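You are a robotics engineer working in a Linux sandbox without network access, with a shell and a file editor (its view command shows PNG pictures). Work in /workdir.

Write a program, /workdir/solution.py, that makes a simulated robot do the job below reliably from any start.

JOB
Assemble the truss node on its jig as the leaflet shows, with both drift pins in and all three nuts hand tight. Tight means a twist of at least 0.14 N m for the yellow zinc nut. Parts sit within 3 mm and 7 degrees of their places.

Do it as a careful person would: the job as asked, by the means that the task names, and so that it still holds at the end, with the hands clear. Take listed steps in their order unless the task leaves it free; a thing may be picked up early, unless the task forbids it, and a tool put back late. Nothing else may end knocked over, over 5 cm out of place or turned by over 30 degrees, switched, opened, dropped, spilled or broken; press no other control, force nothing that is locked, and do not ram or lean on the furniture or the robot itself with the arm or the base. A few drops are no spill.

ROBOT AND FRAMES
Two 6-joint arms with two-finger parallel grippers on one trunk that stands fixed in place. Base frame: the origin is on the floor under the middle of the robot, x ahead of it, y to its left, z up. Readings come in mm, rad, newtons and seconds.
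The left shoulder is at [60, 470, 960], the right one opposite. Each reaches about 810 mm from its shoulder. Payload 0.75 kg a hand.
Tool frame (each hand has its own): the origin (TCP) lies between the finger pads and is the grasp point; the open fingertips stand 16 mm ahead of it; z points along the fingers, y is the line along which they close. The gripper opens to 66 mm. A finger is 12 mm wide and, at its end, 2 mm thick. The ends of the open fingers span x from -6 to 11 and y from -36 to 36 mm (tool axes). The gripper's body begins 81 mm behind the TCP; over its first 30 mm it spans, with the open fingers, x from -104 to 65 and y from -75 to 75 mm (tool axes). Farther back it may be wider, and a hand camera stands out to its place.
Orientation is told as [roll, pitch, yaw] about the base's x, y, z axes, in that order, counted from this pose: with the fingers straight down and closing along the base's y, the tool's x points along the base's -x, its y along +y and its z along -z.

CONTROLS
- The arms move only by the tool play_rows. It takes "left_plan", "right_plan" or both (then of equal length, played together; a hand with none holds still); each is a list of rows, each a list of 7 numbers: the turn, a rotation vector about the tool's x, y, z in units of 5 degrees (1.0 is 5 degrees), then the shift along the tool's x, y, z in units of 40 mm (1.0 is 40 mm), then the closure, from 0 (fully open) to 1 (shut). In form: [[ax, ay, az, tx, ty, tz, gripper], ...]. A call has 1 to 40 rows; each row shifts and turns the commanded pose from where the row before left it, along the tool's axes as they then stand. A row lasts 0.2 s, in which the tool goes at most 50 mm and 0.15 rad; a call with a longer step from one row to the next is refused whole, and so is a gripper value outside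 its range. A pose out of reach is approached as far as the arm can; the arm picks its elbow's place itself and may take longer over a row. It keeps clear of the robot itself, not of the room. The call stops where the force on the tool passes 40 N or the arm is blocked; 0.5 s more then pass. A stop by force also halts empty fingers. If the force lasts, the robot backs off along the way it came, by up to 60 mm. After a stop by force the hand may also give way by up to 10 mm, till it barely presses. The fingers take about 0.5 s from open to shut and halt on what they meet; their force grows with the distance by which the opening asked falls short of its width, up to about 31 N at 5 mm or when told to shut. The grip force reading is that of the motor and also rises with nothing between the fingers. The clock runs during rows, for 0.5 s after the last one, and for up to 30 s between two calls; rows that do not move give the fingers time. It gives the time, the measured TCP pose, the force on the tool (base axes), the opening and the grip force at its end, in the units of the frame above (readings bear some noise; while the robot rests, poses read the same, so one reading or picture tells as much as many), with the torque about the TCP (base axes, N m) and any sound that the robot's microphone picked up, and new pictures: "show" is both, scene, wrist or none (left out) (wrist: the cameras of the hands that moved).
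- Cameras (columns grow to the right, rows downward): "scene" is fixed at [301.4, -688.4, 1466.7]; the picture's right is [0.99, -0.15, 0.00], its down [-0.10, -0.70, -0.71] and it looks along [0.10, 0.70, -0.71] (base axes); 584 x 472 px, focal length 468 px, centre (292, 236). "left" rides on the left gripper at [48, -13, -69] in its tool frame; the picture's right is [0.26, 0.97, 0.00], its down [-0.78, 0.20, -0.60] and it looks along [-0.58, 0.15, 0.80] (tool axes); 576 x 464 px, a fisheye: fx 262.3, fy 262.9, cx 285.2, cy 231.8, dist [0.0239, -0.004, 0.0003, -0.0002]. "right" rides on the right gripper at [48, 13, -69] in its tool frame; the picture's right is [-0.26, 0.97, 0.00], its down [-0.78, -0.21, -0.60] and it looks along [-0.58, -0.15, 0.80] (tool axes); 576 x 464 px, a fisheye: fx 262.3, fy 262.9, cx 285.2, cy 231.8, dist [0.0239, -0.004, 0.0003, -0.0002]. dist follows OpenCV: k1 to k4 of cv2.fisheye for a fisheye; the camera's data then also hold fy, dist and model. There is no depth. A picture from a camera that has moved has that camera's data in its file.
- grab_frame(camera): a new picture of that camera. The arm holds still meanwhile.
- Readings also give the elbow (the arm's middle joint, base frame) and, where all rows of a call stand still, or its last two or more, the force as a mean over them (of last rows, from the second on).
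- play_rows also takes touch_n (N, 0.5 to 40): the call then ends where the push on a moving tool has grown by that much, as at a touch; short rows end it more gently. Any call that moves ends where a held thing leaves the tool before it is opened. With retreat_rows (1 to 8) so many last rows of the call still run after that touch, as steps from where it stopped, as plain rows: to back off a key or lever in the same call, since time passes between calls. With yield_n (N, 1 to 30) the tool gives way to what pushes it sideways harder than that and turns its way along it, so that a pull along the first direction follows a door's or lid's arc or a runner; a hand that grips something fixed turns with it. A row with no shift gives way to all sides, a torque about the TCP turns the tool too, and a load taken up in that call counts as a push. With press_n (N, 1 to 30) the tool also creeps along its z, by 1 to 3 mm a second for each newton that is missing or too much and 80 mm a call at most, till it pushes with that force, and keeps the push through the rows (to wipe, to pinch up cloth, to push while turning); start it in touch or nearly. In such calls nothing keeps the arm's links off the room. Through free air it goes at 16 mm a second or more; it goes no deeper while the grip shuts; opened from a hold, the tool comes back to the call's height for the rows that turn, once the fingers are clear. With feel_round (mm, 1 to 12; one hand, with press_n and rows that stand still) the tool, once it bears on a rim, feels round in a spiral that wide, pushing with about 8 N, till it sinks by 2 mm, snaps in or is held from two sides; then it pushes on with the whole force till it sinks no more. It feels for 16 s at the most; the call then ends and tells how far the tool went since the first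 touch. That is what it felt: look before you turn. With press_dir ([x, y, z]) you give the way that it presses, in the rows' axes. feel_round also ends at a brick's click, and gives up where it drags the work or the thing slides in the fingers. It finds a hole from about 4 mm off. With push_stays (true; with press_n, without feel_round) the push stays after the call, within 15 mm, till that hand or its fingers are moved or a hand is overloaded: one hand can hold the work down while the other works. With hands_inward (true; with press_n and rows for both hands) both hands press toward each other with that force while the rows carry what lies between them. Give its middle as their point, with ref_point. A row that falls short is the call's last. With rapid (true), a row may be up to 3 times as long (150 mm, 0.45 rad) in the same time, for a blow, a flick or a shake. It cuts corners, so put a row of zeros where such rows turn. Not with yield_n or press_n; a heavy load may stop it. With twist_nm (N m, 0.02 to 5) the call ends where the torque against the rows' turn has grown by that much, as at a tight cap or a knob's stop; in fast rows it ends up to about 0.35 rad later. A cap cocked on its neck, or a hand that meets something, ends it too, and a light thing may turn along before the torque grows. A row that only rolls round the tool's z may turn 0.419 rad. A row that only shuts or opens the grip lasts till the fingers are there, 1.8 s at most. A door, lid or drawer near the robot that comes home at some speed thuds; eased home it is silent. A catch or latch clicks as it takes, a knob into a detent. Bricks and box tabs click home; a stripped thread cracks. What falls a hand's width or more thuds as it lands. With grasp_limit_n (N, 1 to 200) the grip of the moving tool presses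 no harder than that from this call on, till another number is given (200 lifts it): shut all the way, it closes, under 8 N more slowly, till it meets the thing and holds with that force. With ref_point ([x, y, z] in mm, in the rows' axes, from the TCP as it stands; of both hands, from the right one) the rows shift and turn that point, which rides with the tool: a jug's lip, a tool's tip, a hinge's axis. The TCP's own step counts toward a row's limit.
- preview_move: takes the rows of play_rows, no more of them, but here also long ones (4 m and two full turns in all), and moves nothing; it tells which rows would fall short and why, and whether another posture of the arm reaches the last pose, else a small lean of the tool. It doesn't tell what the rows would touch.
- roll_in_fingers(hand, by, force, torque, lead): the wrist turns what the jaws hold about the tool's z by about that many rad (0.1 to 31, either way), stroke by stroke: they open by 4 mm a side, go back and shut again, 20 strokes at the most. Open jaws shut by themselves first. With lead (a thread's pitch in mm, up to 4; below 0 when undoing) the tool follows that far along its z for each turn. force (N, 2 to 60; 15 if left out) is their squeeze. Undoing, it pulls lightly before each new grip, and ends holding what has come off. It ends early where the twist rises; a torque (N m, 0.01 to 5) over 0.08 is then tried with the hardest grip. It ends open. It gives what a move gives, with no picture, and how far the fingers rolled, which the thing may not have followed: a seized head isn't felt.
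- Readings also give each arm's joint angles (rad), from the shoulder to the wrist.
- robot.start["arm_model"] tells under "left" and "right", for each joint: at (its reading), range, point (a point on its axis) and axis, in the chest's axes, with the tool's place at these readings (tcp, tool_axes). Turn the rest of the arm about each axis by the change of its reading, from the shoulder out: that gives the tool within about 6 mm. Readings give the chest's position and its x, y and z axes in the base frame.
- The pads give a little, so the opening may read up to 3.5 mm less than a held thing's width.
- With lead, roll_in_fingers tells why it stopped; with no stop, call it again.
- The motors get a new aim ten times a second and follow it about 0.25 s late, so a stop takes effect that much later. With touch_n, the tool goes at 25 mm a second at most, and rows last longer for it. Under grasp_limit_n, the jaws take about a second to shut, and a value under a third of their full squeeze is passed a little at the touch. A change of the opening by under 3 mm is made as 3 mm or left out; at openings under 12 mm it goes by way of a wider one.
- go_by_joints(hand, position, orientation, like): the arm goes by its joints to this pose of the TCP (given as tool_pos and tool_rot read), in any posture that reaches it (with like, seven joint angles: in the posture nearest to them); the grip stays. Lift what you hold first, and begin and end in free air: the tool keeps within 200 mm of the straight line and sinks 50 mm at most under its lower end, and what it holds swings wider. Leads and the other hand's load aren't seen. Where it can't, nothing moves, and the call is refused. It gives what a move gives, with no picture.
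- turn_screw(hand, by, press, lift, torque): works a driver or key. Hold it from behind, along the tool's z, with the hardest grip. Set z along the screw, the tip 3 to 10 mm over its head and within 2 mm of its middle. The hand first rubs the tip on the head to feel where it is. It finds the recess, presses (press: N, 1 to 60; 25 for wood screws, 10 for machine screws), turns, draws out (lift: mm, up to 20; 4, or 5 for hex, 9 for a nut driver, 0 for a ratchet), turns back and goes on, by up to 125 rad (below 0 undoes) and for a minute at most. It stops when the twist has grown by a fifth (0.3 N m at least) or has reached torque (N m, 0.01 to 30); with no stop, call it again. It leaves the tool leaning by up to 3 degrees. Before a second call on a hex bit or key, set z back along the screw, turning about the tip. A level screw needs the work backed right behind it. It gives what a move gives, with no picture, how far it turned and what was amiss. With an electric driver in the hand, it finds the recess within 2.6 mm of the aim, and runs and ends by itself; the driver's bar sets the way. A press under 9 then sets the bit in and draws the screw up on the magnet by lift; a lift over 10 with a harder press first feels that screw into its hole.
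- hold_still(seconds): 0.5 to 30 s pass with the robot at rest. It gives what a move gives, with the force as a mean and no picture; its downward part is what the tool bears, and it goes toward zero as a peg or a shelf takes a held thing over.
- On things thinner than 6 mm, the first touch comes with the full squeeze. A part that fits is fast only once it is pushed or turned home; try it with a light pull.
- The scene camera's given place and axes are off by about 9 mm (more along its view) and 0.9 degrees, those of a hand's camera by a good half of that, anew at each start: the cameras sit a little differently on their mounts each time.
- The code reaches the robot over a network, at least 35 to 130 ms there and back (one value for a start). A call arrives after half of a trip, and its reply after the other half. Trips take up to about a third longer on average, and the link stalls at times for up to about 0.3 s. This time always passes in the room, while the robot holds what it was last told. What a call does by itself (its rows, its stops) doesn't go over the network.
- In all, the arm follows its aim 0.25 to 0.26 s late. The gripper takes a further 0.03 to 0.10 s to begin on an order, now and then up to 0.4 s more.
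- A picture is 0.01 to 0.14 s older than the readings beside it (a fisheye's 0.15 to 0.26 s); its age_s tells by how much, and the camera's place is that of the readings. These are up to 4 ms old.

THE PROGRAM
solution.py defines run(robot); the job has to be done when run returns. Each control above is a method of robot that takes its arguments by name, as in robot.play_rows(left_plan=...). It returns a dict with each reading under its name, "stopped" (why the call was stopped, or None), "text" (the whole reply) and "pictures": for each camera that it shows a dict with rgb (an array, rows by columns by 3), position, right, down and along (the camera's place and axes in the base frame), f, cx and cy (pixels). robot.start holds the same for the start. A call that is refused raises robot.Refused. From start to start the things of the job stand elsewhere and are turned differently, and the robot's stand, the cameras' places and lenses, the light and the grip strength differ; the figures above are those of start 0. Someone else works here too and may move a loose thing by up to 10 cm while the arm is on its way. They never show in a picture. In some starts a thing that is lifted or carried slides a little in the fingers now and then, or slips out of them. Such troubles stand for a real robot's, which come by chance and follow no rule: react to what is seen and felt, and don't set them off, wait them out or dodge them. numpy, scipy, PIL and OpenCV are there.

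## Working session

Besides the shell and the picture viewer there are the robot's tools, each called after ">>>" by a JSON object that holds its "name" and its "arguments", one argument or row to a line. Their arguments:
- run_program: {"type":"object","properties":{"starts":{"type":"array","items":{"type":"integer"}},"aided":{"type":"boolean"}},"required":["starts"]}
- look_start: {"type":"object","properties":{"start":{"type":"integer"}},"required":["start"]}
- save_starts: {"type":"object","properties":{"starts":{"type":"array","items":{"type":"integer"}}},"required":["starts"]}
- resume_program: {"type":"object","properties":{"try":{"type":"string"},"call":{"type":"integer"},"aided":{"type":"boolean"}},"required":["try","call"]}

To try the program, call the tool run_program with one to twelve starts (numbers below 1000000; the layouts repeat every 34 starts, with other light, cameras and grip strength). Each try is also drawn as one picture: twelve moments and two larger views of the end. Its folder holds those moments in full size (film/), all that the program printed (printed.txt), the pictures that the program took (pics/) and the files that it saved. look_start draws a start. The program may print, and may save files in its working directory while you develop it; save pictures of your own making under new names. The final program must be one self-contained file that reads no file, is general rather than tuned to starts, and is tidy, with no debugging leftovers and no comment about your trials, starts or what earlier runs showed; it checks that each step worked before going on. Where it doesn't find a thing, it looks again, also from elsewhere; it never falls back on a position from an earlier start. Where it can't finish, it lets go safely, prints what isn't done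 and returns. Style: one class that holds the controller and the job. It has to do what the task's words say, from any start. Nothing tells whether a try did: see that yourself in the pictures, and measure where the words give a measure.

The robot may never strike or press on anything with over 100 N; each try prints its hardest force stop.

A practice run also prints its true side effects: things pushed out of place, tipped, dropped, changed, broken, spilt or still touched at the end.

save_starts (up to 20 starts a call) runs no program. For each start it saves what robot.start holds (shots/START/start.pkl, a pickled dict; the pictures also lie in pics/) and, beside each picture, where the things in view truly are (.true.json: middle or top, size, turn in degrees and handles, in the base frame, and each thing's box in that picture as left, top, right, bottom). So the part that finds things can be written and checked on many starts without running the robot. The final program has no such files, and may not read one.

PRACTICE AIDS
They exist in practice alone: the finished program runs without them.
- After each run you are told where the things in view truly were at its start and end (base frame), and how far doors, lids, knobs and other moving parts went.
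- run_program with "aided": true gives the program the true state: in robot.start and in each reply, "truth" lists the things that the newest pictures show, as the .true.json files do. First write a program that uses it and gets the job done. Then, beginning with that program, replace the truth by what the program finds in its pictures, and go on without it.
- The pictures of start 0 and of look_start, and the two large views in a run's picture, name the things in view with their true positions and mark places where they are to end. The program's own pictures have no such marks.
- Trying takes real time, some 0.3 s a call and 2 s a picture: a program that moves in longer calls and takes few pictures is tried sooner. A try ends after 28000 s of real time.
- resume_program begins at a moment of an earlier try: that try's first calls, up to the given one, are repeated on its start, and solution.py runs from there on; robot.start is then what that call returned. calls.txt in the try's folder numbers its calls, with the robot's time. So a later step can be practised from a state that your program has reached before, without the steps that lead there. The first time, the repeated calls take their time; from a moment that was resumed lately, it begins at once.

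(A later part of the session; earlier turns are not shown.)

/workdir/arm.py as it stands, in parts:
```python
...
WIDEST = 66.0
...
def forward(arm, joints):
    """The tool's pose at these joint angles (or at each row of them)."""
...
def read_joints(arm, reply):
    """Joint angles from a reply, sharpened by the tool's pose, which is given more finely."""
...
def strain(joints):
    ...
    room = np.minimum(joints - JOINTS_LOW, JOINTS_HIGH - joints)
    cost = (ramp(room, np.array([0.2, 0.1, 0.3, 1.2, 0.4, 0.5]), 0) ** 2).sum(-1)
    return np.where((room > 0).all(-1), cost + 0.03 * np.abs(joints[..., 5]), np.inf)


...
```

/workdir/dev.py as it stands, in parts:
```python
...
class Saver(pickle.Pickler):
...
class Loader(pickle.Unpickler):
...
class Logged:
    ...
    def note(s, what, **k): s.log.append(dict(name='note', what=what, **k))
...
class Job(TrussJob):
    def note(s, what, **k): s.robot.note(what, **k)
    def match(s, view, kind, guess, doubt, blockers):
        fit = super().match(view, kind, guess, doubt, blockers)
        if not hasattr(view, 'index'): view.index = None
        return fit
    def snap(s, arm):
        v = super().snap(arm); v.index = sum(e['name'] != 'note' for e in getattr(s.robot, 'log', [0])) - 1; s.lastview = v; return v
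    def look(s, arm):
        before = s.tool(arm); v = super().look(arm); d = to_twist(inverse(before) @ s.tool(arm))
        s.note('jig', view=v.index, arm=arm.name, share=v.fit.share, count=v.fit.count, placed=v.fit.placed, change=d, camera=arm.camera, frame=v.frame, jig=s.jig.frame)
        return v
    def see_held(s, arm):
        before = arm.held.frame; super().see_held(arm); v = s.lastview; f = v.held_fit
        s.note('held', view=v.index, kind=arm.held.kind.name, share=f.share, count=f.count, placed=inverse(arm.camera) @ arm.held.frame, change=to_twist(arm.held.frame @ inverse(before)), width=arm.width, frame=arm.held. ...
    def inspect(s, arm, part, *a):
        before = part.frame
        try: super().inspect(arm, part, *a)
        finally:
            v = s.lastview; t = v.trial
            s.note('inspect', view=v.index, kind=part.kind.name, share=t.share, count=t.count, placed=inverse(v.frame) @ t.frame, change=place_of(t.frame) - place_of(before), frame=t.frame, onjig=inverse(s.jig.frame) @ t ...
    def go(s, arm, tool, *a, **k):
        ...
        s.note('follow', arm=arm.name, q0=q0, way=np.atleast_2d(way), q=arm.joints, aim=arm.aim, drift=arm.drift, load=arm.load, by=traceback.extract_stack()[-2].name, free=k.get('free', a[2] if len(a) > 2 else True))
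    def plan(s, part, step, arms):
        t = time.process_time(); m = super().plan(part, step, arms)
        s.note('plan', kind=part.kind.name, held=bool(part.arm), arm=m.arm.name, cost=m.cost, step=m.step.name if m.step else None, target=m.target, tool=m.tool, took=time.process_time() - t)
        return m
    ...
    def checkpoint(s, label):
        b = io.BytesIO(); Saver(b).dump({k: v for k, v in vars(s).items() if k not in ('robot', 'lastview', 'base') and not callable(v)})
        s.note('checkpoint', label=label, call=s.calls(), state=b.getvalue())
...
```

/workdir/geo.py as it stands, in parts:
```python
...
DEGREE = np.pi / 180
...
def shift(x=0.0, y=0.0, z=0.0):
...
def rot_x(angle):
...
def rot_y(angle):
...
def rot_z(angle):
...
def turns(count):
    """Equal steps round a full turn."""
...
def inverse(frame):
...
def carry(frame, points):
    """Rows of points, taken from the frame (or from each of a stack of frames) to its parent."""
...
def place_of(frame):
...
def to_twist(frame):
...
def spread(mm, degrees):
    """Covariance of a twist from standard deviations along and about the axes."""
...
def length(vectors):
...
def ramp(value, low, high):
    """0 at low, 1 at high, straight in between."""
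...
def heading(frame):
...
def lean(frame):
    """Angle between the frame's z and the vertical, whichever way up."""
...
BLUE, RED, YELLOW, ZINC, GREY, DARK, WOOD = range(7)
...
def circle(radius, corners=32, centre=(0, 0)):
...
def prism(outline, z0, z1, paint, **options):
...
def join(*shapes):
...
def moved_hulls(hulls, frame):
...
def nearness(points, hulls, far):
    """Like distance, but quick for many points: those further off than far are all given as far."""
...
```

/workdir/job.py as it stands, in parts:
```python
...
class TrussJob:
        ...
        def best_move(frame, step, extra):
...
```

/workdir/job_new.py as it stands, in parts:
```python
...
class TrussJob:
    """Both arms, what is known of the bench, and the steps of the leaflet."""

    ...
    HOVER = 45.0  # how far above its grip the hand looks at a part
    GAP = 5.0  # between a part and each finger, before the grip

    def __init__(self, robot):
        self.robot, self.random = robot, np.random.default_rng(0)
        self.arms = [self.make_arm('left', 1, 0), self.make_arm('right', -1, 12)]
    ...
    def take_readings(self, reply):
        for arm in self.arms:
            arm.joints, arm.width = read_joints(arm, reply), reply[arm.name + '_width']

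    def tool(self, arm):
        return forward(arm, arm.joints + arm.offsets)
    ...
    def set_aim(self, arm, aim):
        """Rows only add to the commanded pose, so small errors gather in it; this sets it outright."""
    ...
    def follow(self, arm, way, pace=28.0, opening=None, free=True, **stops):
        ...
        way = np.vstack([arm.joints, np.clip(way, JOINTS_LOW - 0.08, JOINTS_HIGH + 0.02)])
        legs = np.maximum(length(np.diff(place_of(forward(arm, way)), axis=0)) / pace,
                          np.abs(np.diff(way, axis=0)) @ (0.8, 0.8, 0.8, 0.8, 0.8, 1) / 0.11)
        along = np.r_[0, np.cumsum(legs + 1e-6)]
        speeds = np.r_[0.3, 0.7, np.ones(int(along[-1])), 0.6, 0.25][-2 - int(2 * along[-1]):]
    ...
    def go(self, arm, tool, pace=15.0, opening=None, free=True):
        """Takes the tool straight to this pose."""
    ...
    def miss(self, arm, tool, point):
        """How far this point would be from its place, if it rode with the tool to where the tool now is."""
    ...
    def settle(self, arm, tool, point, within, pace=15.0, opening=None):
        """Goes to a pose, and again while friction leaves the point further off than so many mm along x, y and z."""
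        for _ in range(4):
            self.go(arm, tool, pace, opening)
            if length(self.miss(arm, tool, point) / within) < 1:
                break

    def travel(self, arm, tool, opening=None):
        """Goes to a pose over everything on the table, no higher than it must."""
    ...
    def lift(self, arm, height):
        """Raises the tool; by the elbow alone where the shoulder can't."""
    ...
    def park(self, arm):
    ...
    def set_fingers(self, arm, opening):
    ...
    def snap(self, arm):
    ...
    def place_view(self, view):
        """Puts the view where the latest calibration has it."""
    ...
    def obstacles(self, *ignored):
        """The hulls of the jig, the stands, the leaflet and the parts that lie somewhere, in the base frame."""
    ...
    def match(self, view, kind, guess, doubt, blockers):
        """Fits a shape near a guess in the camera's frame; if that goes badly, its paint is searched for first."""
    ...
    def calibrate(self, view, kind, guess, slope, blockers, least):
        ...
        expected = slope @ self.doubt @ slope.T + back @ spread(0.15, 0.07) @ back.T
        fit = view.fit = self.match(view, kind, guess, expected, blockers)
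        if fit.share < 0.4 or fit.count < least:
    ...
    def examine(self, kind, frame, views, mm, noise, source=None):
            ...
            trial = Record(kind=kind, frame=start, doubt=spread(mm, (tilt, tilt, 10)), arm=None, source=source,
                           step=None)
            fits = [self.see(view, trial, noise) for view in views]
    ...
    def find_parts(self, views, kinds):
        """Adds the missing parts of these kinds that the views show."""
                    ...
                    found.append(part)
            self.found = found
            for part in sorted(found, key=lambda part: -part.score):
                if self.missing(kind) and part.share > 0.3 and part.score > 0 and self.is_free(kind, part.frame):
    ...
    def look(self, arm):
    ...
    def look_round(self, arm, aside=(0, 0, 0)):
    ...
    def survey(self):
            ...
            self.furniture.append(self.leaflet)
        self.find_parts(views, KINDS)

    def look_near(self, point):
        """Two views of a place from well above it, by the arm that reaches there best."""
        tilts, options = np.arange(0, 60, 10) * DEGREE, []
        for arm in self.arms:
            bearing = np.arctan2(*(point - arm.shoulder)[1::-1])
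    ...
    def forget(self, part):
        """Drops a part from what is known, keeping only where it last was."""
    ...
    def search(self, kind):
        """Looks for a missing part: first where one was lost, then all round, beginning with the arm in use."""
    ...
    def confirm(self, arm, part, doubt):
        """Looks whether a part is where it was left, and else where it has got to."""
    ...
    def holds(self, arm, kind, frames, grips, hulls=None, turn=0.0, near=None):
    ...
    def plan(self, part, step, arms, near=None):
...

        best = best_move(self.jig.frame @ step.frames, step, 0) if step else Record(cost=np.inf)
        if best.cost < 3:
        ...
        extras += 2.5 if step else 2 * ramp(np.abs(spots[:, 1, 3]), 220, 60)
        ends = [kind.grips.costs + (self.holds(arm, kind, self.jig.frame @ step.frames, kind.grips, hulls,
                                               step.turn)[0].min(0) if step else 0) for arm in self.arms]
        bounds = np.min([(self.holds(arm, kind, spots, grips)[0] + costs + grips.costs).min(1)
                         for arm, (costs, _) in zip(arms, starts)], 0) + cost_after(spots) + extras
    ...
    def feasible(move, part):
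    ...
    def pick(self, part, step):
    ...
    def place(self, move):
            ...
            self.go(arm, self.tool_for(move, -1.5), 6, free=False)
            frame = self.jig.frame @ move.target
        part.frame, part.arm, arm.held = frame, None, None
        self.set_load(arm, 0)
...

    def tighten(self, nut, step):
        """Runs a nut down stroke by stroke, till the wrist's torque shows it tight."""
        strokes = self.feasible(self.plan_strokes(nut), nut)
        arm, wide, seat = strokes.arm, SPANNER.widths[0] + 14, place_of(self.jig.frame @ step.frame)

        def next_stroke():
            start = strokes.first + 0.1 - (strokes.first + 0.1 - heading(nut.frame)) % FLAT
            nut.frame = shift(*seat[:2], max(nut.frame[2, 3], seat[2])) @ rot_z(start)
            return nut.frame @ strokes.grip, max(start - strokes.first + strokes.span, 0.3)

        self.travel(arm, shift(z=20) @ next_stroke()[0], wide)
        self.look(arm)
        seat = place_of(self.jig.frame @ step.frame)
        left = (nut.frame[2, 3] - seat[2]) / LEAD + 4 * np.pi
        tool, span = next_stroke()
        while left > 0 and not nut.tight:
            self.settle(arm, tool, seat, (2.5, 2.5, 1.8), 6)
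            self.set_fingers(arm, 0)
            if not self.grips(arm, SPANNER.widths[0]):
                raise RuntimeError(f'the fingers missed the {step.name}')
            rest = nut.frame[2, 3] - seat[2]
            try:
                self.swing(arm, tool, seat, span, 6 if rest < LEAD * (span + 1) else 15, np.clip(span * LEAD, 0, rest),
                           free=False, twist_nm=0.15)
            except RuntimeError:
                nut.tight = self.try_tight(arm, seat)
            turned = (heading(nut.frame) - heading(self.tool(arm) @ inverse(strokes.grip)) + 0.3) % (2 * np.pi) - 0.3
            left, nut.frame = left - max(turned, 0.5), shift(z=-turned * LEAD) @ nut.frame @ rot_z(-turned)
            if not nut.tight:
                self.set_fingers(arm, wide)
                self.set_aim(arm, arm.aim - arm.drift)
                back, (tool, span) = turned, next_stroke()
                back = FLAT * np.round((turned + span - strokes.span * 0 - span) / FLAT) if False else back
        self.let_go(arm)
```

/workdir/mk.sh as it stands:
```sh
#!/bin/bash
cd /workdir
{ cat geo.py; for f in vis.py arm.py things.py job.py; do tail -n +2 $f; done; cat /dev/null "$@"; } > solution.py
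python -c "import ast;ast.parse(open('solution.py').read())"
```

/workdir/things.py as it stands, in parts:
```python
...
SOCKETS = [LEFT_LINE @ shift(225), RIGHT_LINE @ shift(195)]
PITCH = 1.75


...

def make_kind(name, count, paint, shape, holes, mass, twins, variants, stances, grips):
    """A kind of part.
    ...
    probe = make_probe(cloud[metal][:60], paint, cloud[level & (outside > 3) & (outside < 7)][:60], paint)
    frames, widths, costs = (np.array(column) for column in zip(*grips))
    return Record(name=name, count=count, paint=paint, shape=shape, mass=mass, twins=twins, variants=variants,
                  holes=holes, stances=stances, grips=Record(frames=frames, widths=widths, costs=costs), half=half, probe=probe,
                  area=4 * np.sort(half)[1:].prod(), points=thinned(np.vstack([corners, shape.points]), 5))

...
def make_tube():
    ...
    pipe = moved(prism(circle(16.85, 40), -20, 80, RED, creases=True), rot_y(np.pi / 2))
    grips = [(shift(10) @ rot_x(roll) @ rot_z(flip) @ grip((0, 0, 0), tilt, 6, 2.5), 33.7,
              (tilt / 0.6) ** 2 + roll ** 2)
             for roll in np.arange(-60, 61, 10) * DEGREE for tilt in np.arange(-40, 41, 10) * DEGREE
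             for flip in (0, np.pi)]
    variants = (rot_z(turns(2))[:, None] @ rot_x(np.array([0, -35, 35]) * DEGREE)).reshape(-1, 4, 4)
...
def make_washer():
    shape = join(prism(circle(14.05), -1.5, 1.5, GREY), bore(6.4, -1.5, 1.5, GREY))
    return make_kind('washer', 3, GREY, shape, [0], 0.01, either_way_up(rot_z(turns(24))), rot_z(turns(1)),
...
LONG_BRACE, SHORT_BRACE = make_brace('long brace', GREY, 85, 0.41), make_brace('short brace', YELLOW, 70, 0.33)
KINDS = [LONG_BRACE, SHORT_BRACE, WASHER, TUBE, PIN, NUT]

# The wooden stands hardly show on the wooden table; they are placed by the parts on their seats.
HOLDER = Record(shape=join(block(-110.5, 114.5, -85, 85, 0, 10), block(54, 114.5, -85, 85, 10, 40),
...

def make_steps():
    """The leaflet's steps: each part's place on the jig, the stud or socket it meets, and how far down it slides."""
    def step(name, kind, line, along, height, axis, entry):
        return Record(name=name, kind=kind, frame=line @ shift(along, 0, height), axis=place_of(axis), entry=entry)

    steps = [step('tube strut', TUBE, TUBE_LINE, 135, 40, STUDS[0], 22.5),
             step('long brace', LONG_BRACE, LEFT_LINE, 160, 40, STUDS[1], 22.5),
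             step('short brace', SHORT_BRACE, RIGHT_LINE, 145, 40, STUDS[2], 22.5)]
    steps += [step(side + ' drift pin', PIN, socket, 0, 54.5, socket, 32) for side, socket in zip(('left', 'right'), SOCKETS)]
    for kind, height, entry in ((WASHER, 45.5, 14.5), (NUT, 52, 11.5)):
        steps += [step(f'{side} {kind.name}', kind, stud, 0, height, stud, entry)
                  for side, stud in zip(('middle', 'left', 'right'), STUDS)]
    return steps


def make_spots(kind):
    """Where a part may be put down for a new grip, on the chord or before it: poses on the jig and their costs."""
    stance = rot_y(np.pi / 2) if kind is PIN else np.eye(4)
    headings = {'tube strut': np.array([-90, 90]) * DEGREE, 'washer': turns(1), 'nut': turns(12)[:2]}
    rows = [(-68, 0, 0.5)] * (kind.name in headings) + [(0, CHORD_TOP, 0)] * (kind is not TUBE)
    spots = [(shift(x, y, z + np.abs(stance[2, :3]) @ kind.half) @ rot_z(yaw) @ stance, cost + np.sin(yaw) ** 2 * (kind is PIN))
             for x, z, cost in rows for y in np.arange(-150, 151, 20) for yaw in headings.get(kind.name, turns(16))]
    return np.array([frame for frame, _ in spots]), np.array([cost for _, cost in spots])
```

```bash
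cd /workdir && python - <<'EOF'
s=open('job_new.py').read()
s=s[:s.index("    def tighten(self, nut, step):")]
s+='''    def tighten(self, nut, step):
        """Runs a nut down stroke by stroke, till the wrist's torque shows it tight."""
        strokes = self.feasible(self.plan_strokes(nut), nut)
        arm, wide, tight, stops = strokes.arm, SPANNER.widths[0] + 14, False, 0
        height = nut.frame[2, 3] - (self.jig.frame @ step.frame)[2, 3]
        start = (strokes.first - heading(nut.frame) + 0.1) % FLAT - 0.1

        def nut_at(angle):
            return shift(*place_of(self.jig.frame @ step.frame @ shift(z=max(height, 0)))) @ rot_z(strokes.first - angle)

        self.travel(arm, shift(z=20) @ nut_at(start) @ strokes.grip, wide)
        self.look(arm)
        axis = place_of(nut_at(0))
        while height > -2 * PITCH and stops < 6:
            self.settle(arm, nut_at(start) @ strokes.grip, axis, (2.5, 2.5, 1.8), 6)
            self.set_fingers(arm, 0)
            if not self.grips(arm, SPANNER.widths[0]):
                raise RuntimeError(f'the fingers missed the {step.name}')
            span = max(strokes.span - start, 0.3)
            try:
                self.swing(arm, nut_at(start) @ strokes.grip, axis, span, 6 if height < LEAD * (span + 1) else 15,
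                           np.clip(height, 0, LEAD * span), free=False, twist_nm=0.15)
                resisted = arm.twist > 0.15
            except RuntimeError:
                resisted, stops = True, stops + 1
            tight = resisted and self.proof_twist(arm, axis) > self.TIGHT
            reached = (strokes.first - heading(self.tool(arm) @ inverse(strokes.grip)) + 0.5) % (2 * np.pi) - 0.5
            height -= LEAD * max(reached - start, 0.3)
            nut.frame, start = nut_at(reached), (reached + 0.1) % FLAT - 0.1
            if tight:
                break
            self.set_fingers(arm, wide)
            self.set_aim(arm, arm.aim - arm.drift)
            self.swing(arm, nut.frame @ strokes.grip, axis, start - reached)
        self.let_go(arm)
        self.confirm(arm, nut, spread((0.3, 0.3, 2), (0.5, 0.5, 12)))
        nut.fast = tight and self.misfit(nut, step.frame) < 3

    def proof_twist(self, arm, axis):
        """Turns a little further in steps, and gives the torque that the nut bore, in N m."""
        tool, twists = self.tool(arm), []
        for _ in range(4):
            tool = self.swing(arm, tool, axis, 0.05, free=False)
            twists.append(arm.twist)
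        self.go(arm, self.tool(arm), free=False)
        return np.mean(sorted(twists)[-2:])

    # ------------------------------------------------------------ the leaflet's steps

    def misfit(self, part, frame):
        """How far a part's ends are from where they would be at this pose on the jig."""
        ends = part.kind.ends
        return length(carry(self.jig.frame @ frame @ part.kind.twins, ends) - carry(part.frame, ends)).max(1).min()

    def is_placed(self, part, step):
        if part.arm:
            return False
        if step.turn:
            return min(self.misfit(part, shift(z=rise) @ step.frame) for rise in range(0, 13, 2)) < 4.5
        return self.misfit(part, step.frame) < 2.5

    def is_in_the_way(self, part, step):
        """Whether a loose part lies where this step's part is to go, or would be hard to take from there afterwards."""
        future = moved_hulls(step.kind.shape.hulls, self.jig.frame @ step.frame)
        above = carry(shift(z=np.arange(0, 40, 8)) @ part.frame, part.kind.points)
        gap, grips, hulls = nearness(above, future, 60).min(), part.kind.grips, self.obstacles(part)
        if not 4 < gap < 60:
            return gap < 60
        before, after = (min((self.holds(arm, part.kind, part.frame[None], grips, around)[0] + grips.costs).min()
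                             for arm in self.arms) for around in (hulls, hulls + future))
        return after > before + 1

    def choose(self, step):
        """The part to move next: the one in the hand, one in the way, or the handiest of the step's kind."""
        loose = [part for part in self.parts if not part.step]
        own = [part for part in loose if part.kind is step.kind]
        urgent = [part for part in loose if part.arm or part.kind is step.kind and self.is_placed(part, step)]
        urgent = urgent or [part for part in loose if part.kind is not step.kind and self.is_in_the_way(part, step)]
        if urgent or len(own) < 2:
            return next(iter(urgent + own), None)
        goal = place_of(self.jig.frame @ step.frame)
        return min(own, key=lambda part: self.plan(part, step, self.arms).cost + length(place_of(part.frame) - goal) / 500)

    def attempt(self, step):
        """One move toward a step: a search, a part taken to its place or to a spot, or a nut run down."""
        part = self.part_at(step) or self.choose(step)
        if not part:
            self.search(step.kind)
        elif part.step:
            self.tighten(part, step)
        else:
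            goal = step if part.kind is step.kind else None
            if not (goal and self.is_placed(part, step)):
                if not part.arm:
                    self.pick(part, goal)
                self.place(self.feasible(self.plan(part, goal, [part.arm]), part))
            if goal and self.is_placed(part, step):
                part.step, part.fast = step.name, not step.turn

    def part_at(self, step):
        return next((part for part in self.parts if part.step == step.name), None)

    def is_done(self, step):
        return any(part.step == step.name and part.fast for part in self.parts)

    def recover(self):
        """After a mishap: forgets what has left a hand, opens empty fingers, and raises a hand that is low."""
        for arm in self.arms:
            if arm.held and not self.grips(arm, arm.held.width):
                self.forget(arm.held)
            if not arm.held and arm.opening < WIDEST:
                self.set_fingers(arm, min(arm.width + 2 * self.GAP, WIDEST))
            if self.tool(arm)[2, 3] < TABLE + 90:
                self.lift(arm, 35)

    def carefully(self, action, *arguments):
        """Does something; a mishap is reported and recovered from."""
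        for move in (lambda: action(*arguments), self.recover, self.recover, self.recover):
            try:
                return move()
            except (RuntimeError, self.robot.Refused) as mishap:
                print(mishap)

    def withdraw(self, arm):
        """Puts down whatever the hand still holds, and parks it."""
        if arm.held:
            self.place(self.feasible(self.plan(arm.held, None, [arm]), arm.held))
        self.park(arm)

    def run(self):
        steps = make_steps()
        if not self.jig:
            self.survey()
        for step in steps:
            for _ in range(10):
                if not self.is_done(step):
                    self.carefully(self.attempt, step)
            if not self.is_done(step):
                break
        for arm in sorted(self.arms, key=lambda arm: arm.parked):
            self.carefully(self.withdraw, arm)
        left = [step.name for step in steps if not self.is_done(step)]
        print('Not done: ' + ', '.join(left) if left else 'The truss node is assembled.')


def run(robot):
    TrussJob(robot).run()
'''
def rep(a,b,n=1):
    global s
    assert s.count(a)>=1,a
    s=s.replace(a,b)
rep("""    GAP = 5.0  # between a part and each finger, before the grip
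""","""    GAP = 5.0  # between a part and each finger, before the grip
    ASIDE = [(0, 0), (0, 0), (1.2, 0), (-1.2, 0), (0, 1.2), (0, -1.2)]  # where the tries at a stud or socket aim
    TIGHT = 0.2  # N m: the 0.14 that is asked for, and a margin for the wrist's friction
""")
rep("""            arm.joints, arm.width = read_joints(arm, reply), reply[arm.name + '_width']
""","""            arm.joints, arm.width = read_joints(arm, reply), reply[arm.name + '_width']
            arm.twist = -forward(arm, arm.joints)[:3, 2] @ reply[arm.name + '_ft_torque']
""")
rep("""        legs = np.maximum(length(np.diff(place_of(forward(arm, way)), axis=0)) / pace,
                          np.abs(np.diff(way, axis=0)) @ (0.8, 0.8, 0.8, 0.8, 0.8, 1) / 0.11)
""","""        tools = forward(arm, way)
        steps = to_twist(inverse(tools[:-1]) @ tools[1:])
        angles = np.maximum(length(steps[:, 3:]), np.abs(np.diff(way, axis=0)).max(1))
        legs = np.maximum(length(steps[:, :3]) / pace, angles / min(0.125, pace / 100))
""")
rep("""        for _ in range(4):
            self.go(arm, tool, pace, opening)
            if length(self.miss(arm, tool, point) / within) < 1:
                break
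""","""        for _ in range(4):
            if length(self.miss(arm, tool, point) / within) > 1:
                self.go(arm, tool, pace, opening)
""")
rep('''"""Goes to a pose, and again while friction leaves the point further off than so many mm along x, y and z."""''','''"""Goes to a pose, and again, while friction leaves the point further off than so many mm along x, y and z."""''')
rep("fit = view.fit = self.match","fit = self.match")
rep("            self.found = found\n","")
rep("""                           step=None)""","""                           step=None, fast=False)""")
rep("""        self.find_parts(views, KINDS)
""","""        self.find_parts(views, KINDS)
        for arm in self.arms[::-1]:
            if any(map(self.missing, KINDS)):
                views += self.look_round(arm, (30, -50 * arm.side, -15))
                self.find_parts([self.place_view(view) for view in views], KINDS)
""")
open('job.py','w').write(s)

s=open('things.py').read()
rep("PITCH = 1.75\n","PITCH = 1.75  # of the studs' thread\nLEAD, FLAT = PITCH / (2 * np.pi), np.pi / 3  # how far a nut sinks in one rad; the angle from one flat to the next\nTHREAD = 10.0  # how far over its seat a nut catches the thread\n")
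rep("""def make_kind(""","""def make_grips(grips):
    frames, widths, costs = (np.array(column) for column in zip(*grips))
    return Record(frames=frames, widths=widths, costs=costs)


def make_kind(""")
rep("""    frames, widths, costs = (np.array(column) for column in zip(*grips))
    return Record(name=name, count=count, paint=paint, shape=shape, mass=mass, twins=twins, variants=variants,
                  holes=holes, stances=stances, grips=Record(frames=frames, widths=widths, costs=costs), half=half, probe=probe,
""","""    end = (half[0] - 20, 0, 0) if half[0] > 20 else (0, 0, max(0.6 * half[2], 15))
    return Record(name=name, count=count, paint=paint, shape=shape, mass=mass, twins=twins, variants=variants,
                  holes=holes, stances=stances, grips=make_grips(grips), half=half, ends=np.outer((1, -1), end), probe=probe,
""")
rep("""    grips = [(shift(10) @ rot_x(roll) @ rot_z(flip) @ grip((0, 0, 0), tilt, 6, 2.5), 33.7,
              (tilt / 0.6) ** 2 + roll ** 2)
             for roll in np.arange(-60, 61, 10) * DEGREE for tilt in np.arange(-40, 41, 10) * DEGREE
             for flip in (0, np.pi)]""","""    grips = [(shift(10) @ rot_x(roll) @ rot_z(flip) @ grip((0, 0, 0), tilt, depth, 2.5), 33.7,
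              (tilt / 0.6) ** 2 + roll ** 2 + 1.5 * (depth > 6))
             for roll in np.arange(-60, 61, 10) * DEGREE for tilt in np.arange(-40, 41, 10) * DEGREE
             for flip in (0, np.pi) for depth in (6, 11)]""")
rep("prism(circle(14.05), -1.5, 1.5, GREY)","prism(circle(14.05), -1.5, 1.5, GREY, creases=True)")
rep("KINDS = [LONG_BRACE, SHORT_BRACE, WASHER, TUBE, PIN, NUT]\n","KINDS = [LONG_BRACE, SHORT_BRACE, WASHER, TUBE, PIN, NUT]\nSPANNER = make_grips(flat_grips(19, -1.8, 35, 1.5))  # grips on a nut that is on its stud\n")
s=s[:s.index("def make_steps():")]+'''def make_steps():
    """The leaflet's steps: each part's place on the jig, the stud or socket it meets, and how far down it slides.

    turn: how far the part is turned to catch the thread. shows: whether it stands out from what it lies on.
    """
    def step(name, kind, line, along, height, axis, entry):
        frame = line @ shift(along, 0, height)
        return Record(name=name, kind=kind, frame=frame, axis=axis @ shift(z=55), entry=entry,
                      frames=frame @ rot_z(turns(18)[:3 if kind is NUT else 1]), turn=40 * DEGREE * (kind is NUT),
                      shows=name != 'left washer')

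    steps = [step('tube strut', TUBE, TUBE_LINE, 135, 40, STUDS[0], 22.5),
             step('long brace', LONG_BRACE, LEFT_LINE, 160, 40, STUDS[1], 22.5),
             step('short brace', SHORT_BRACE, RIGHT_LINE, 145, 40, STUDS[2], 22.5)]
    steps += [step(side + ' drift pin', PIN, socket, 0, 54.5, socket, 32)
              for side, socket in zip(('left', 'right'), SOCKETS)]
    for kind, height, entry in ((WASHER, 45.5, 14.5), (NUT, 52, 11.5)):
        steps += [step(f'{side} {kind.name}', kind, stud, 0, height, stud, entry)
                  for side, stud in zip(('middle', 'left', 'right'), STUDS)]
    return steps


def make_spots(kind):
    """Where a part may be put down, on the chord or on the table before it: poses on the jig and their costs."""
    stances = rot_y(np.array([np.pi / 2])) if kind is PIN else np.array([stance for stance, _, _ in kind.stances[:1]])
    headings, rows = turns(16), [(0, CHORD_TOP, 0)]
    if kind is TUBE:
        stances, headings = rot_x(np.array([0, -35, 35]) * DEGREE), np.array([-105, -90, -75, 75, 90, 105]) * DEGREE
        rows = [(-78, 0, 0)]
    elif kind in (WASHER, NUT):
        headings, rows = turns(12)[:2], rows + [(-68, 0, 0.5)]
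    spots = [(shift(x, y, z + kind.half[1 if kind is PIN else 2]) @ rot_z(yaw) @ stance,
              cost + np.sin(yaw) ** 2 * (kind is PIN) + abs(stance[2, 1]))
             for x, z, cost in rows for y in np.arange(-150, 151, 20) for yaw in headings for stance in stances]
    return np.array([frame for frame, _ in spots]), np.array([cost for _, cost in spots])
'''
rep("""    stances = rot_y(np.array([np.pi / 2])) if kind is PIN else np.array([stance for stance, _, _ in kind.stances[:1]])
    headings, rows = turns(16), [(0, CHORD_TOP, 0)]
""","""    stances, headings, rows = [rot_y(np.pi / 2 * (kind is PIN))], turns(16), [(0, CHORD_TOP, 0)]
""")
rep("elif kind in (WASHER, NUT):","elif kind is WASHER or kind is NUT:")
open('things.py','w').write(s)

s=open('arm.py').read()
rep("""    cost = (ramp(room, np.array([0.2, 0.1, 0.3, 1.2, 0.4, 0.5]), 0) ** 2).sum(-1)
""","""    closeness = ramp(room, np.array([0.2, 0.1, 0.3, 1.2, 0.4, 0.5]), 0)
    cost = (closeness ** 2 + 4 * closeness ** 10).sum(-1)
""")
open('arm.py','w').write(s)

s=open('dev.py').read()
rep("""        fit = super().match(view, kind, guess, doubt, blockers)
        if not hasattr(view, 'index'): view.index = None
        return fit
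""","""        s.fit = super().match(view, kind, guess, doubt, blockers)
        return s.fit
    def examine(s, *a, **k):
        s.trial = super().examine(*a, **k); return s.trial
""")
rep("share=v.fit.share, count=v.fit.count, placed=v.fit.placed","share=s.fit.share, count=s.fit.count, placed=s.fit.placed")
rep("f = v.held_fit","f = s.fit")
rep("""    def inspect(s, arm, part, *a):
        before = part.frame
        try: super().inspect(arm, part, *a)
        finally:
            v = s.lastview; t = v.trial
""","""    def confirm(s, arm, part, doubt):
        before = part.frame; super().confirm(arm, part, doubt); v = s.lastview
        s.note('inspect', view=v.index, kind=part.kind.name, share=s.fit.share, count=s.fit.count, placed=inverse(v.frame) @ part.frame, change=place_of(part.frame) - place_of(before), frame=part.frame, onjig=inverse(s.jig.frame) @ part.frame, confirm=True)
    def proof_twist(s, arm, axis):
        t = super().proof_twist(arm, axis); s.note('proof', twist=round(t, 2), width=arm.width); print('twist', round(t, 2)); return t
    def plan_strokes(s, nut):
        m = super().plan_strokes(nut); s.note('strokes', arm=m.arm.name, cost=round(m.cost, 2), tilt=round(lean(m.grip) / DEGREE), span=round(m.span / DEGREE)); return m
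    def enter(s, move, aside):
        r = super().enter(move, aside); s.note('enter', ok=bool(r), aside=aside); return r
    def recover(s):
        s.note('mishap'); super().recover()
    def inspect(s, view, part):
        before = part.frame
        try: super().inspect(view, part)
        finally:
            v = s.lastview; t = s.trial
""")
rep("def plan(s, part, step, arms):\n        t = time.process_time(); m = super().plan(part, step, arms)\n","def plan(s, part, step, arms, near=None):\n        t = time.process_time(); m = super().plan(part, step, arms, near)\n        if not hasattr(m, 'arm'): s.note('noplan', kind=part.kind.name); return m\n")
rep("('robot', 'lastview', 'base')","('robot', 'lastview', 'base', 'fit', 'trial')")
open('dev.py','w').write(s)
EOF
rm job_new.py
cat > tmp/p1.py <<'EOF'
"""planner dry run on the true layouts"""
from replay import *
def world(st, noise=0.0):
    rnd=np.random.default_rng(st)
    j=TrussJob(Record(start=pickle.load(open(f'shots/{st}/start.pkl','rb'))))
    for a in j.arms: a.offsets=rnd.normal(0,0.03,6)*noise
    T=truth(st)
    def of(n): return [t for t in T if t['name']==n]
    return j,T,of
for st in map(int,sys.argv[1:]):
    j,T,of=world(st)
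    print(st,[(t['name'][:9],t['centre'],t['yaw'],t['tilt']) for t in T])
EOF
python tmp/p1.py 28 26 27; ls tmp; grep -n "jig" tmp/s2.py | head
```

```text
28 [('long flat', [407.0, 247.0, 765.0], -90.0, 0), ('short fla', [492.0, 247.0, 765.0], -90.0, 0), ('tube stru', [513.0, 98.0, 757.0], 84.0, 23), ('drift pin', [618.0, -430.0, 792.0], -110.0, 0), ('drift pin', [591.0, -505.0, 792.0], -110.0, 0), ('large was', [544.0, -385.0, 759.0], -110.0, 0), ('large was', [524.0, -439.0, 759.0], -110.0, 0), ('large was', [505.0, -494.0, 759.0], -110.0, 0), ('yellow zi', [658.0, -172.0, 745.0], 51.0, 0), ('yellow zi', [645.0, -287.0, 745.0], 14.0, 0), ('yellow zi', [313.0, -206.0, 749.0], 74.0, 90), ('brace res', [492.0, 247.0, 750.0], -90.0, 0), ('fixings h', [527.0, -440.0, 760.0], -110.0, 0)]
26 [('long flat', [356.0, 351.0, 765.0], -96.0, 0), ('short fla', [440.0, 342.0, 765.0], -96.0, 0), ('tube stru', [525.0, 387.0, 765.0], 176.0, 0), ('drift pin', [464.0, -284.0, 792.0], -81.0, 0), ('drift pin', [477.0, -363.0, 792.0], -81.0, 0), ('large was', [377.0, -280.0, 759.0], -81.0, 0), ('large was', [387.0, -337.0, 759.0], -81.0, 0), ('large was', [396.0, -394.0, 759.0], -81.0, 0), ('yellow zi', [570.0, -477.0, 745.0], 174.0, 0), ('yellow zi', [672.0, -171.0, 745.0], 89.0, 0), ('fixings h', [389.0, -337.0, 760.0], -81.0, 0), ('brace res', [440.0, 342.0, 750.0], -96.0, 0), ('truss nod', [749.0, 89.0, 873.0], -77.0, 0)]
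27 [('long flat', [436.0, 438.0, 765.0], -88.0, 0), ('short fla', [521.0, 441.0, 765.0], -88.0, 0), ('tube stru', [696.0, 399.0, 759.0], 119.0, 20), ('drift pin', [528.0, -205.0, 792.0], -94.0, 0), ('drift pin', [522.0, -285.0, 792.0], -94.0, 0), ('large was', [445.0, -181.0, 759.0], -94.0, 0), ('large was', [440.0, -239.0, 759.0], -94.0, 0), ('large was', [436.0, -296.0, 759.0], -94.0, 0), ('yellow zi', [321.0, -114.0, 750.0], -86.0, 39), ('yellow zi', [638.0, -270.0, 745.0], 177.0, 0), ('yellow zi', [500.0, -379.0, 745.0], -127.0, 0), ('fixings h', [443.0, -239.0, 760.0], -94.0, 0), ('truss nod', [732.0, 18.0, 873.0], -82.0, 0)]
V7.pkl
a.png
a1.py
a2.py
b.png
bm.py
cal0.py
e.py
e1.py
e2.py
e3.py
err1.py
f1.py
f2.py
f3.py
f4.py
fing1.pkl
fing2.pkl
fk.py
fk2.py
fm0.py
fm1.py
fm2.py
fr.py
hm.py
j.py
j11.pkl
j14.pkl
j15.pkl
j16.pkl
j25.pkl
j26.pkl
j27.pkl
j28.pkl
j29.pkl
j31.pkl
j4.pkl
j7.pkl
jig1.pkl
jig2.pkl
jig3.pkl
jm.py
jm2.py
jm3.py
k1.py
m.png
m0.png
m1.png
m2.png
m3.png
o.png
o1
o2
p1.py
p2.py
resume.py
s1.py
s2.py
s3.py
s4.py
s5.py
s6.py
t1.py
tm.py
v1.py
views11.pkl
views28.pkl
w1.py
wm.py
x1.py
```

```bash
cd /workdir && cat > tmp/p1.py <<'EOF'
"""planner dry run on logged surveys: p1.py RUN..."""
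sys_path=__import__('sys').path.append('tmp')
from p2 import *
def surveyed(run):
    f=f'tmp/sv_{run}.pkl'; j=TrussJob(Replay(load(run)))
    if any(e.get('what')=='checkpoint' for e in load(run)): j=restore(run)
    elif os.path.exists(f): vars(j).update(Loader(open(f,'rb')).load())
    else:
        for a in j.arms: a.aim=a.joints
        V=[]
        for e in j.robot.calls:
            if e['name']=='grab_frame':
                a=j.arms[e['k']['camera']=='right']; j.robot=Record(grab_frame=lambda camera:full(e['o'])); V.append(j.snap(a))
            else: j.take_readings(e['o'])
        j.look_round=lambda arm,aside=None:[] if aside else [v for v in V if v.arm is arm]; j.set_aim=lambda *a:0; j.survey()
        Saver(open(f,'wb')).dump({k:v for k,v in vars(j).items() if k!='robot' and not callable(v)})
    return j
for run in sys.argv[1:]:
    j=surveyed(run); out=[]; t0=time.time()
    for step in make_steps():
        o=[]
        for leg in range(6):
            part=j.choose(step)
            if not part: o.append('MISSING'); break
            goal=step if part.kind is step.kind else None
            m=j.plan(part,goal,j.arms)
            if not np.isfinite(m.cost): o.append('NONE'); break
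            o.append('%s%s%.0f/%.0f°%s'%('' if goal else 'clear:',m.arm.name[0],m.cost,lean(m.tool)/DEGREE,'' if m.step else '(%d,%d)'%tuple(place_of(m.target)[:2])))
            part.frame=j.jig.frame@m.target
            if m.step: break
        if part:
            part.frame=j.jig.frame@step.frame; part.step=step.name
            if step.turn: k=j.plan_strokes(part); o.append('[%s %.1f %.0f° %.0f]'%(k.arm.name[0],k.cost,lean(k.grip)/DEGREE,k.span/DEGREE))
        out.append(' '.join(o))
    print(run,place_of(j.jig.frame)[:2].round(),'%.0fs'%(time.time()-t0),' | '.join(out),flush=True)
EOF
(python tmp/p1.py 019_start0 019_start20 019_start11 010_start4 010_start7 010_start14 010_start15 > tmp/o1 2>&1 &  python tmp/p1.py 010_start16 010_start25 010_start26 010_start27 010_start28 010_start29 010_start31 > tmp/o2 2>&1; wait); cat tmp/o1 tmp/o2
```

```text
019_start0 [361. -20.] 18s clear:r1/10°(0,-150) l8/22°(-78,-49) r4/31° | l1/5° | l3/0°(0,30) r0/5° | r3/45° | r0/10° | r1/5° | r1/20° | r1/0° | r0/10° [r 1.7 10° 120] | r1/20° [l 1.0 0° 240] | r1/20° [r 0.8 0° 240]
019_start20 [361. -20.] 15s l18/45°(-78,50) r2/21° | l1/5° | l3/0°(0,30) r0/0° | r3/60° | r0/20° | r1/5° | r1/20° | r1/0° | r0/5° [r 1.7 10° 120] | r1/20° [l 1.0 0° 240] | r0/0° [r 0.8 0° 240]
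019_start11 [410. 132.] 39s l17/22°(-78,150) l4/42° | l0/0° | l1/25° | r3/34°(0,-110) l0/60° | r0/30° | r4/10°(0,-110) l1/0° | r4/5°(0,-130) l1/5° | r2/30° | l0/0° [l 1.0 0° 240] | l2/35° [l 1.0 0° 240] | r2/30° [l 1.3 0° 240]
010_start4 [360.  77.] 27s l1/22° | l0/5° | l1/30° | r3/30°(0,-110) l0/60° | r0/20° | r1/25° | r4/0°(0,-70) l1/0° | r1/10° | l0/0° [l 1.0 0° 240] | r3/0°(0,-70) l0/0° [l 1.0 0° 240] | r0/10° [l 1.9 10° 120]
010_start7 [360. -22.] 15s clear:r2/20°(0,-149) l6/20°(-78,69) r2/21° | l1/0° | l3/0°(0,29) r0/5° | r3/60° | r0/20° | r1/5° | r1/20° | r1/0° | r0/5° [r 1.7 0° 240] | r1/20° [l 1.0 0° 240] | r0/0° [r 1.0 0° 240]
010_start14 [411.  80.] 32s l6/44° | l0/0° | clear:r3/30°(0,30) l3/40° | r3/30°(0,-109) l0/60° | r0/20° | r4/5°(0,-89) l1/10° | r4/10°(0,-69) l1/5° | r1/20° | l0/5° [l 1.1 0° 240] | l0/5° [l 1.0 0° 240] | r1/20° [l 3.4 30° 120]
010_start15 [409. -67.] 8s l11/37°(-78,110) r3/21° | l14/5°(0,110) r11/40° | l4/10°(0,70) r1/10° | r2/61° | r0/20° | r1/5° | r1/15° | r1/0° | r0/5° [r 1.9 10° 120] | r1/20° [l 3.7 20° 60] | r0/0° [r 1.0 0° 240]
010_start16 [366.  84.] 23s l1/13° | l0/0° | l1/30° | r3/32°(0,-110) l0/60° | r0/20° | r2/30° | r4/0°(0,-90) l1/0° | r1/15° | l1/25° [l 1.0 0° 240] | l2/30° [l 1.0 0° 240] | r0/15° [l 1.9 10° 120]
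010_start25 [413.  30.] 34s clear:l2/30°(0,149) l16/30°(-78,149) l6/30° | l1/10° | l9/40° | r3/31°(0,109) l0/60° | r0/20° | r1/25° | r4/5°(0,-29) l1/5° | r1/10° | l0/15° [l 2.8 25° 120] | r3/5°(0,-29) l0/5° [l 1.0 0° 240] | r0/10° [r 2.3 15° 120]
010_start26 [358. -23.] 21s l6/10°(-78,-10) r3/31° | l1/5° | l3/0°(0,30) r0/0° | r3/47° | r0/20° | r1/5° | r1/15° | r1/0° | r0/5° [r 1.4 0° 240] | r1/20° [l 1.0 0° 240] | r2/30° [r 1.0 0° 240]
010_start27 [361.  78.] 34s l10/34°(-78,109) l1/30° | l0/0° | l1/30° | r3/30°(0,-109) l0/60° | r0/20° | r1/25° | r4/0°(0,-69) l1/0° | r1/10° | r1/25° [l 1.0 0° 240] | r3/0°(0,-69) l0/0° [l 1.0 0° 240] | r1/10° [l 1.9 10° 120]
010_start28 [ 355. -119.] 11s l4/16°(-77,150) r0/10° | l4/0°(0,150) r2/30° | l3/0°(0,110) r0/0° | r0/40° | r0/20° | r1/0° | r1/0° | r1/0° | r0/10° [r 1.0 0° 240] | r1/30° [r 1.0 0° 240] | r10/3° [r 1.0 0° 240]
010_start29 [363.  29.] 13s clear:r10/45°(0,150) l3/43° | l0/0° | l3/0°(0,-30) r0/0° | r3/30°(0,-110) l0/60° | r0/20° | r1/15° | r2/30° | r1/0° | l0/5° [l 1.3 0° 240] | r2/35° [l 1.0 0° 240] | r4/30° [r 1.0 0° 240]
010_start31 [411.  34.] 27s l5/44° | l1/10° | l8/40° | r3/30°(0,-150) l0/60° | r0/30° | r1/25° | r4/5°(0,-30) l1/5° | r1/10° | r1/30° [l 2.5 20° 120] | r3/5°(0,-30) l0/5° [l 1.0 0° 240] | MISSING
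```

```bash
cd /workdir && cat > tmp/jp.py <<'EOF'
from replay import *
out={}
for st in range(34):
    p=pickle.load(open(f'shots/{st}/start.pkl','rb'))['pictures']['scene']
    m=(paints(cv2.GaussianBlur(p['rgb'].astype('f4'),(0,0),0.7))[...,BLUE]>0.5); r,c=np.nonzero(m)
    d=np.outer((c-p['cx'])/p['f'],p['right'])+np.outer((r-p['cy'])/p['f'],p['down'])+p['along']
    P=p['position']+d*((752-p['position'][2])/d[:,2])[:,None]
    P=P[(P[:,0]>300)&(P[:,0]<660)&(np.abs(P[:,1])<360)]
    out[st]=(int(np.percentile(P[:,0],99.5)-222),int(np.percentile(P[:,1],0.5)+193))
print(out)
EOF
python tmp/jp.py
```

```text
{0: (371, -31), 1: (423, 21), 2: (414, -2), 3: (344, 85), 4: (361, 90), 5: (366, -12), 6: (380, -3), 7: (383, -51), 8: (322, 52), 9: (347, 73), 10: (344, -116), 11: (397, 120), 12: (406, 6), 13: (359, 61), 14: (422, 84), 15: (412, -98), 16: (362, 68), 17: (393, -19), 18: (362, 135), 19: (358, 75), 20: (350, -7), 21: (364, 2), 22: (411, 22), 23: (302, 48), 24: (359, 30), 25: (409, 33), 26: (352, -40), 27: (348, 111), 28: (358, -114), 29: (371, 1), 30: (416, 31), 31: (422, 45), 32: (404, -78), 33: (322, 20)}
```

```bash
cd /workdir && python - <<'EOF'
def rep(a,b):
    global s
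    assert s.count(a)>=1,a
    s=s.replace(a,b)
s=open('things.py').read()
rep("""    turn: how far the part is turned to catch the thread. shows: whether it stands out from what it lies on.
""","""    frames: poses in which it may be brought there, at these costs; a brace that leans a little drops flat.
    turn: how far it is turned to catch the thread. shows: whether it stands out from what it lies on.
""")
rep("""        frame = line @ shift(along, 0, height)
        return Record(name=name, kind=kind, frame=frame, axis=axis @ shift(z=55), entry=entry,
                      frames=frame @ rot_z(turns(18)[:3 if kind is NUT else 1]), turn=40 * DEGREE * (kind is NUT),
                      shows=name != 'left washer')
""","""        frame, rolls = line @ shift(along, 0, height), np.array([0, -4, 4, -8, 8] if 'brace' in name else [0])
        return Record(name=name, kind=kind, frame=frame, axis=axis @ shift(z=55), entry=entry,
                      frames=frame @ (kind.variants if kind is NUT else rot_x(rolls * DEGREE)),
                      costs=np.abs(rolls)[:, None] * 0.45, turn=40 * DEGREE * (kind is NUT), shows=name != 'left washer')
""")
open('things.py','w').write(s)
s=open('job.py').read()
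rep("best = best_move(self.jig.frame @ step.frames, step, 0) if step","best = best_move(self.jig.frame @ step.frames, step, step.costs) if step")
rep("""        ends = [kind.grips.costs + (self.holds(arm, kind, self.jig.frame @ step.frames, kind.grips, hulls,
                                               step.turn)[0].min(0) if step else 0) for arm in self.arms]
""","""        ends = [kind.grips.costs] * 2
        if step:
            ends = [(self.holds(arm, kind, self.jig.frame @ step.frames, kind.grips, hulls, step.turn)[0]
                     + step.costs).min(0) + kind.grips.costs for arm in self.arms]
""")
rep("            frame = self.jig.frame @ move.target\n","            frame = self.jig.frame @ (step.frame if step else move.target)\n")
open('job.py','w').write(s)
EOF
cat > tmp/p3.py <<'EOF'
__import__('sys').path.append('tmp')
from p2 import *
j=restore('019_start0')
for a in j.arms: a.offsets=a.offsets*0
j.furniture=[]; j.parts=[]
for x in (360,410):
  for y in (-120,-70,-20,30,80,130):
    j.jig.frame=shift(x,y,740); o=[]
    for step in make_steps()[:5]:
        c=[]
        for arm in j.arms:
            t=j.holds(arm,step.kind,j.jig.frame@step.frames,step.kind.grips,j.obstacles())[0]+step.costs+step.kind.grips.costs
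            c.append('%4.1f/%d'%(t.min(),t.min(1).argmin()))
        o.append(' '.join(c))
    print(x,'%4d'%y,' | '.join(o))
EOF
python tmp/p3.py
```

```text
360 -120  inf/0  0.2/0 |  inf/0  1.2/0 |  inf/0  0.1/0 |  0.0/0  0.1/0 |  inf/0  0.0/0
360  -70 15.1/0  0.6/0 |  5.9/3  4.1/0 |  inf/0  0.1/0 |  0.0/0  0.4/0 |  inf/0  0.0/0
360  -20  5.2/0  2.0/0 |  0.5/0 13.0/0 | 11.7/1  0.1/0 |  0.0/0  2.6/0 |  3.7/0  0.0/0
360   30  1.6/0  6.5/0 |  0.1/0 32.8/4 |  3.4/0  0.1/0 |  0.0/0  inf/0 |  0.5/0  0.0/0
360   80  0.5/0 18.1/0 |  0.1/0  inf/0 |  1.1/0  4.4/2 |  0.0/0  inf/0 |  0.1/0  0.0/0
360  130  0.1/0  inf/0 |  0.0/0  inf/0 |  0.3/0  inf/0 |  0.0/0  inf/0 |  0.0/0  0.0/0
410 -120  inf/0  0.7/0 |  inf/0  3.7/0 |  inf/0  0.0/0 |  0.0/0  0.4/0 |  inf/0  0.0/0
410  -70 32.3/0  2.3/0 |  inf/0 10.5/0 |  inf/0  0.1/0 |  0.0/0  1.7/0 |  inf/0  0.0/0
410  -20 13.7/0  6.4/0 |  6.2/3 23.6/2 |  inf/0  0.2/0 |  0.0/0  inf/0 |  inf/0  0.0/0
410   30  5.3/0 16.2/0 |  1.0/0  inf/0 |  8.7/0  4.4/2 |  0.0/0  inf/0 |  1.9/0  0.0/0
410   80  1.8/0  inf/0 |  0.1/0  inf/0 |  2.8/0  inf/0 |  0.0/0  inf/0 |  0.3/0  0.0/0
410  130  0.6/0  inf/0 |  0.0/0  inf/0 |  1.0/0  inf/0 |  0.0/0  inf/0 |  0.1/0  0.0/0
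```

```bash
cd /workdir && ./mk.sh dev.py
```

```text
(no output)
```

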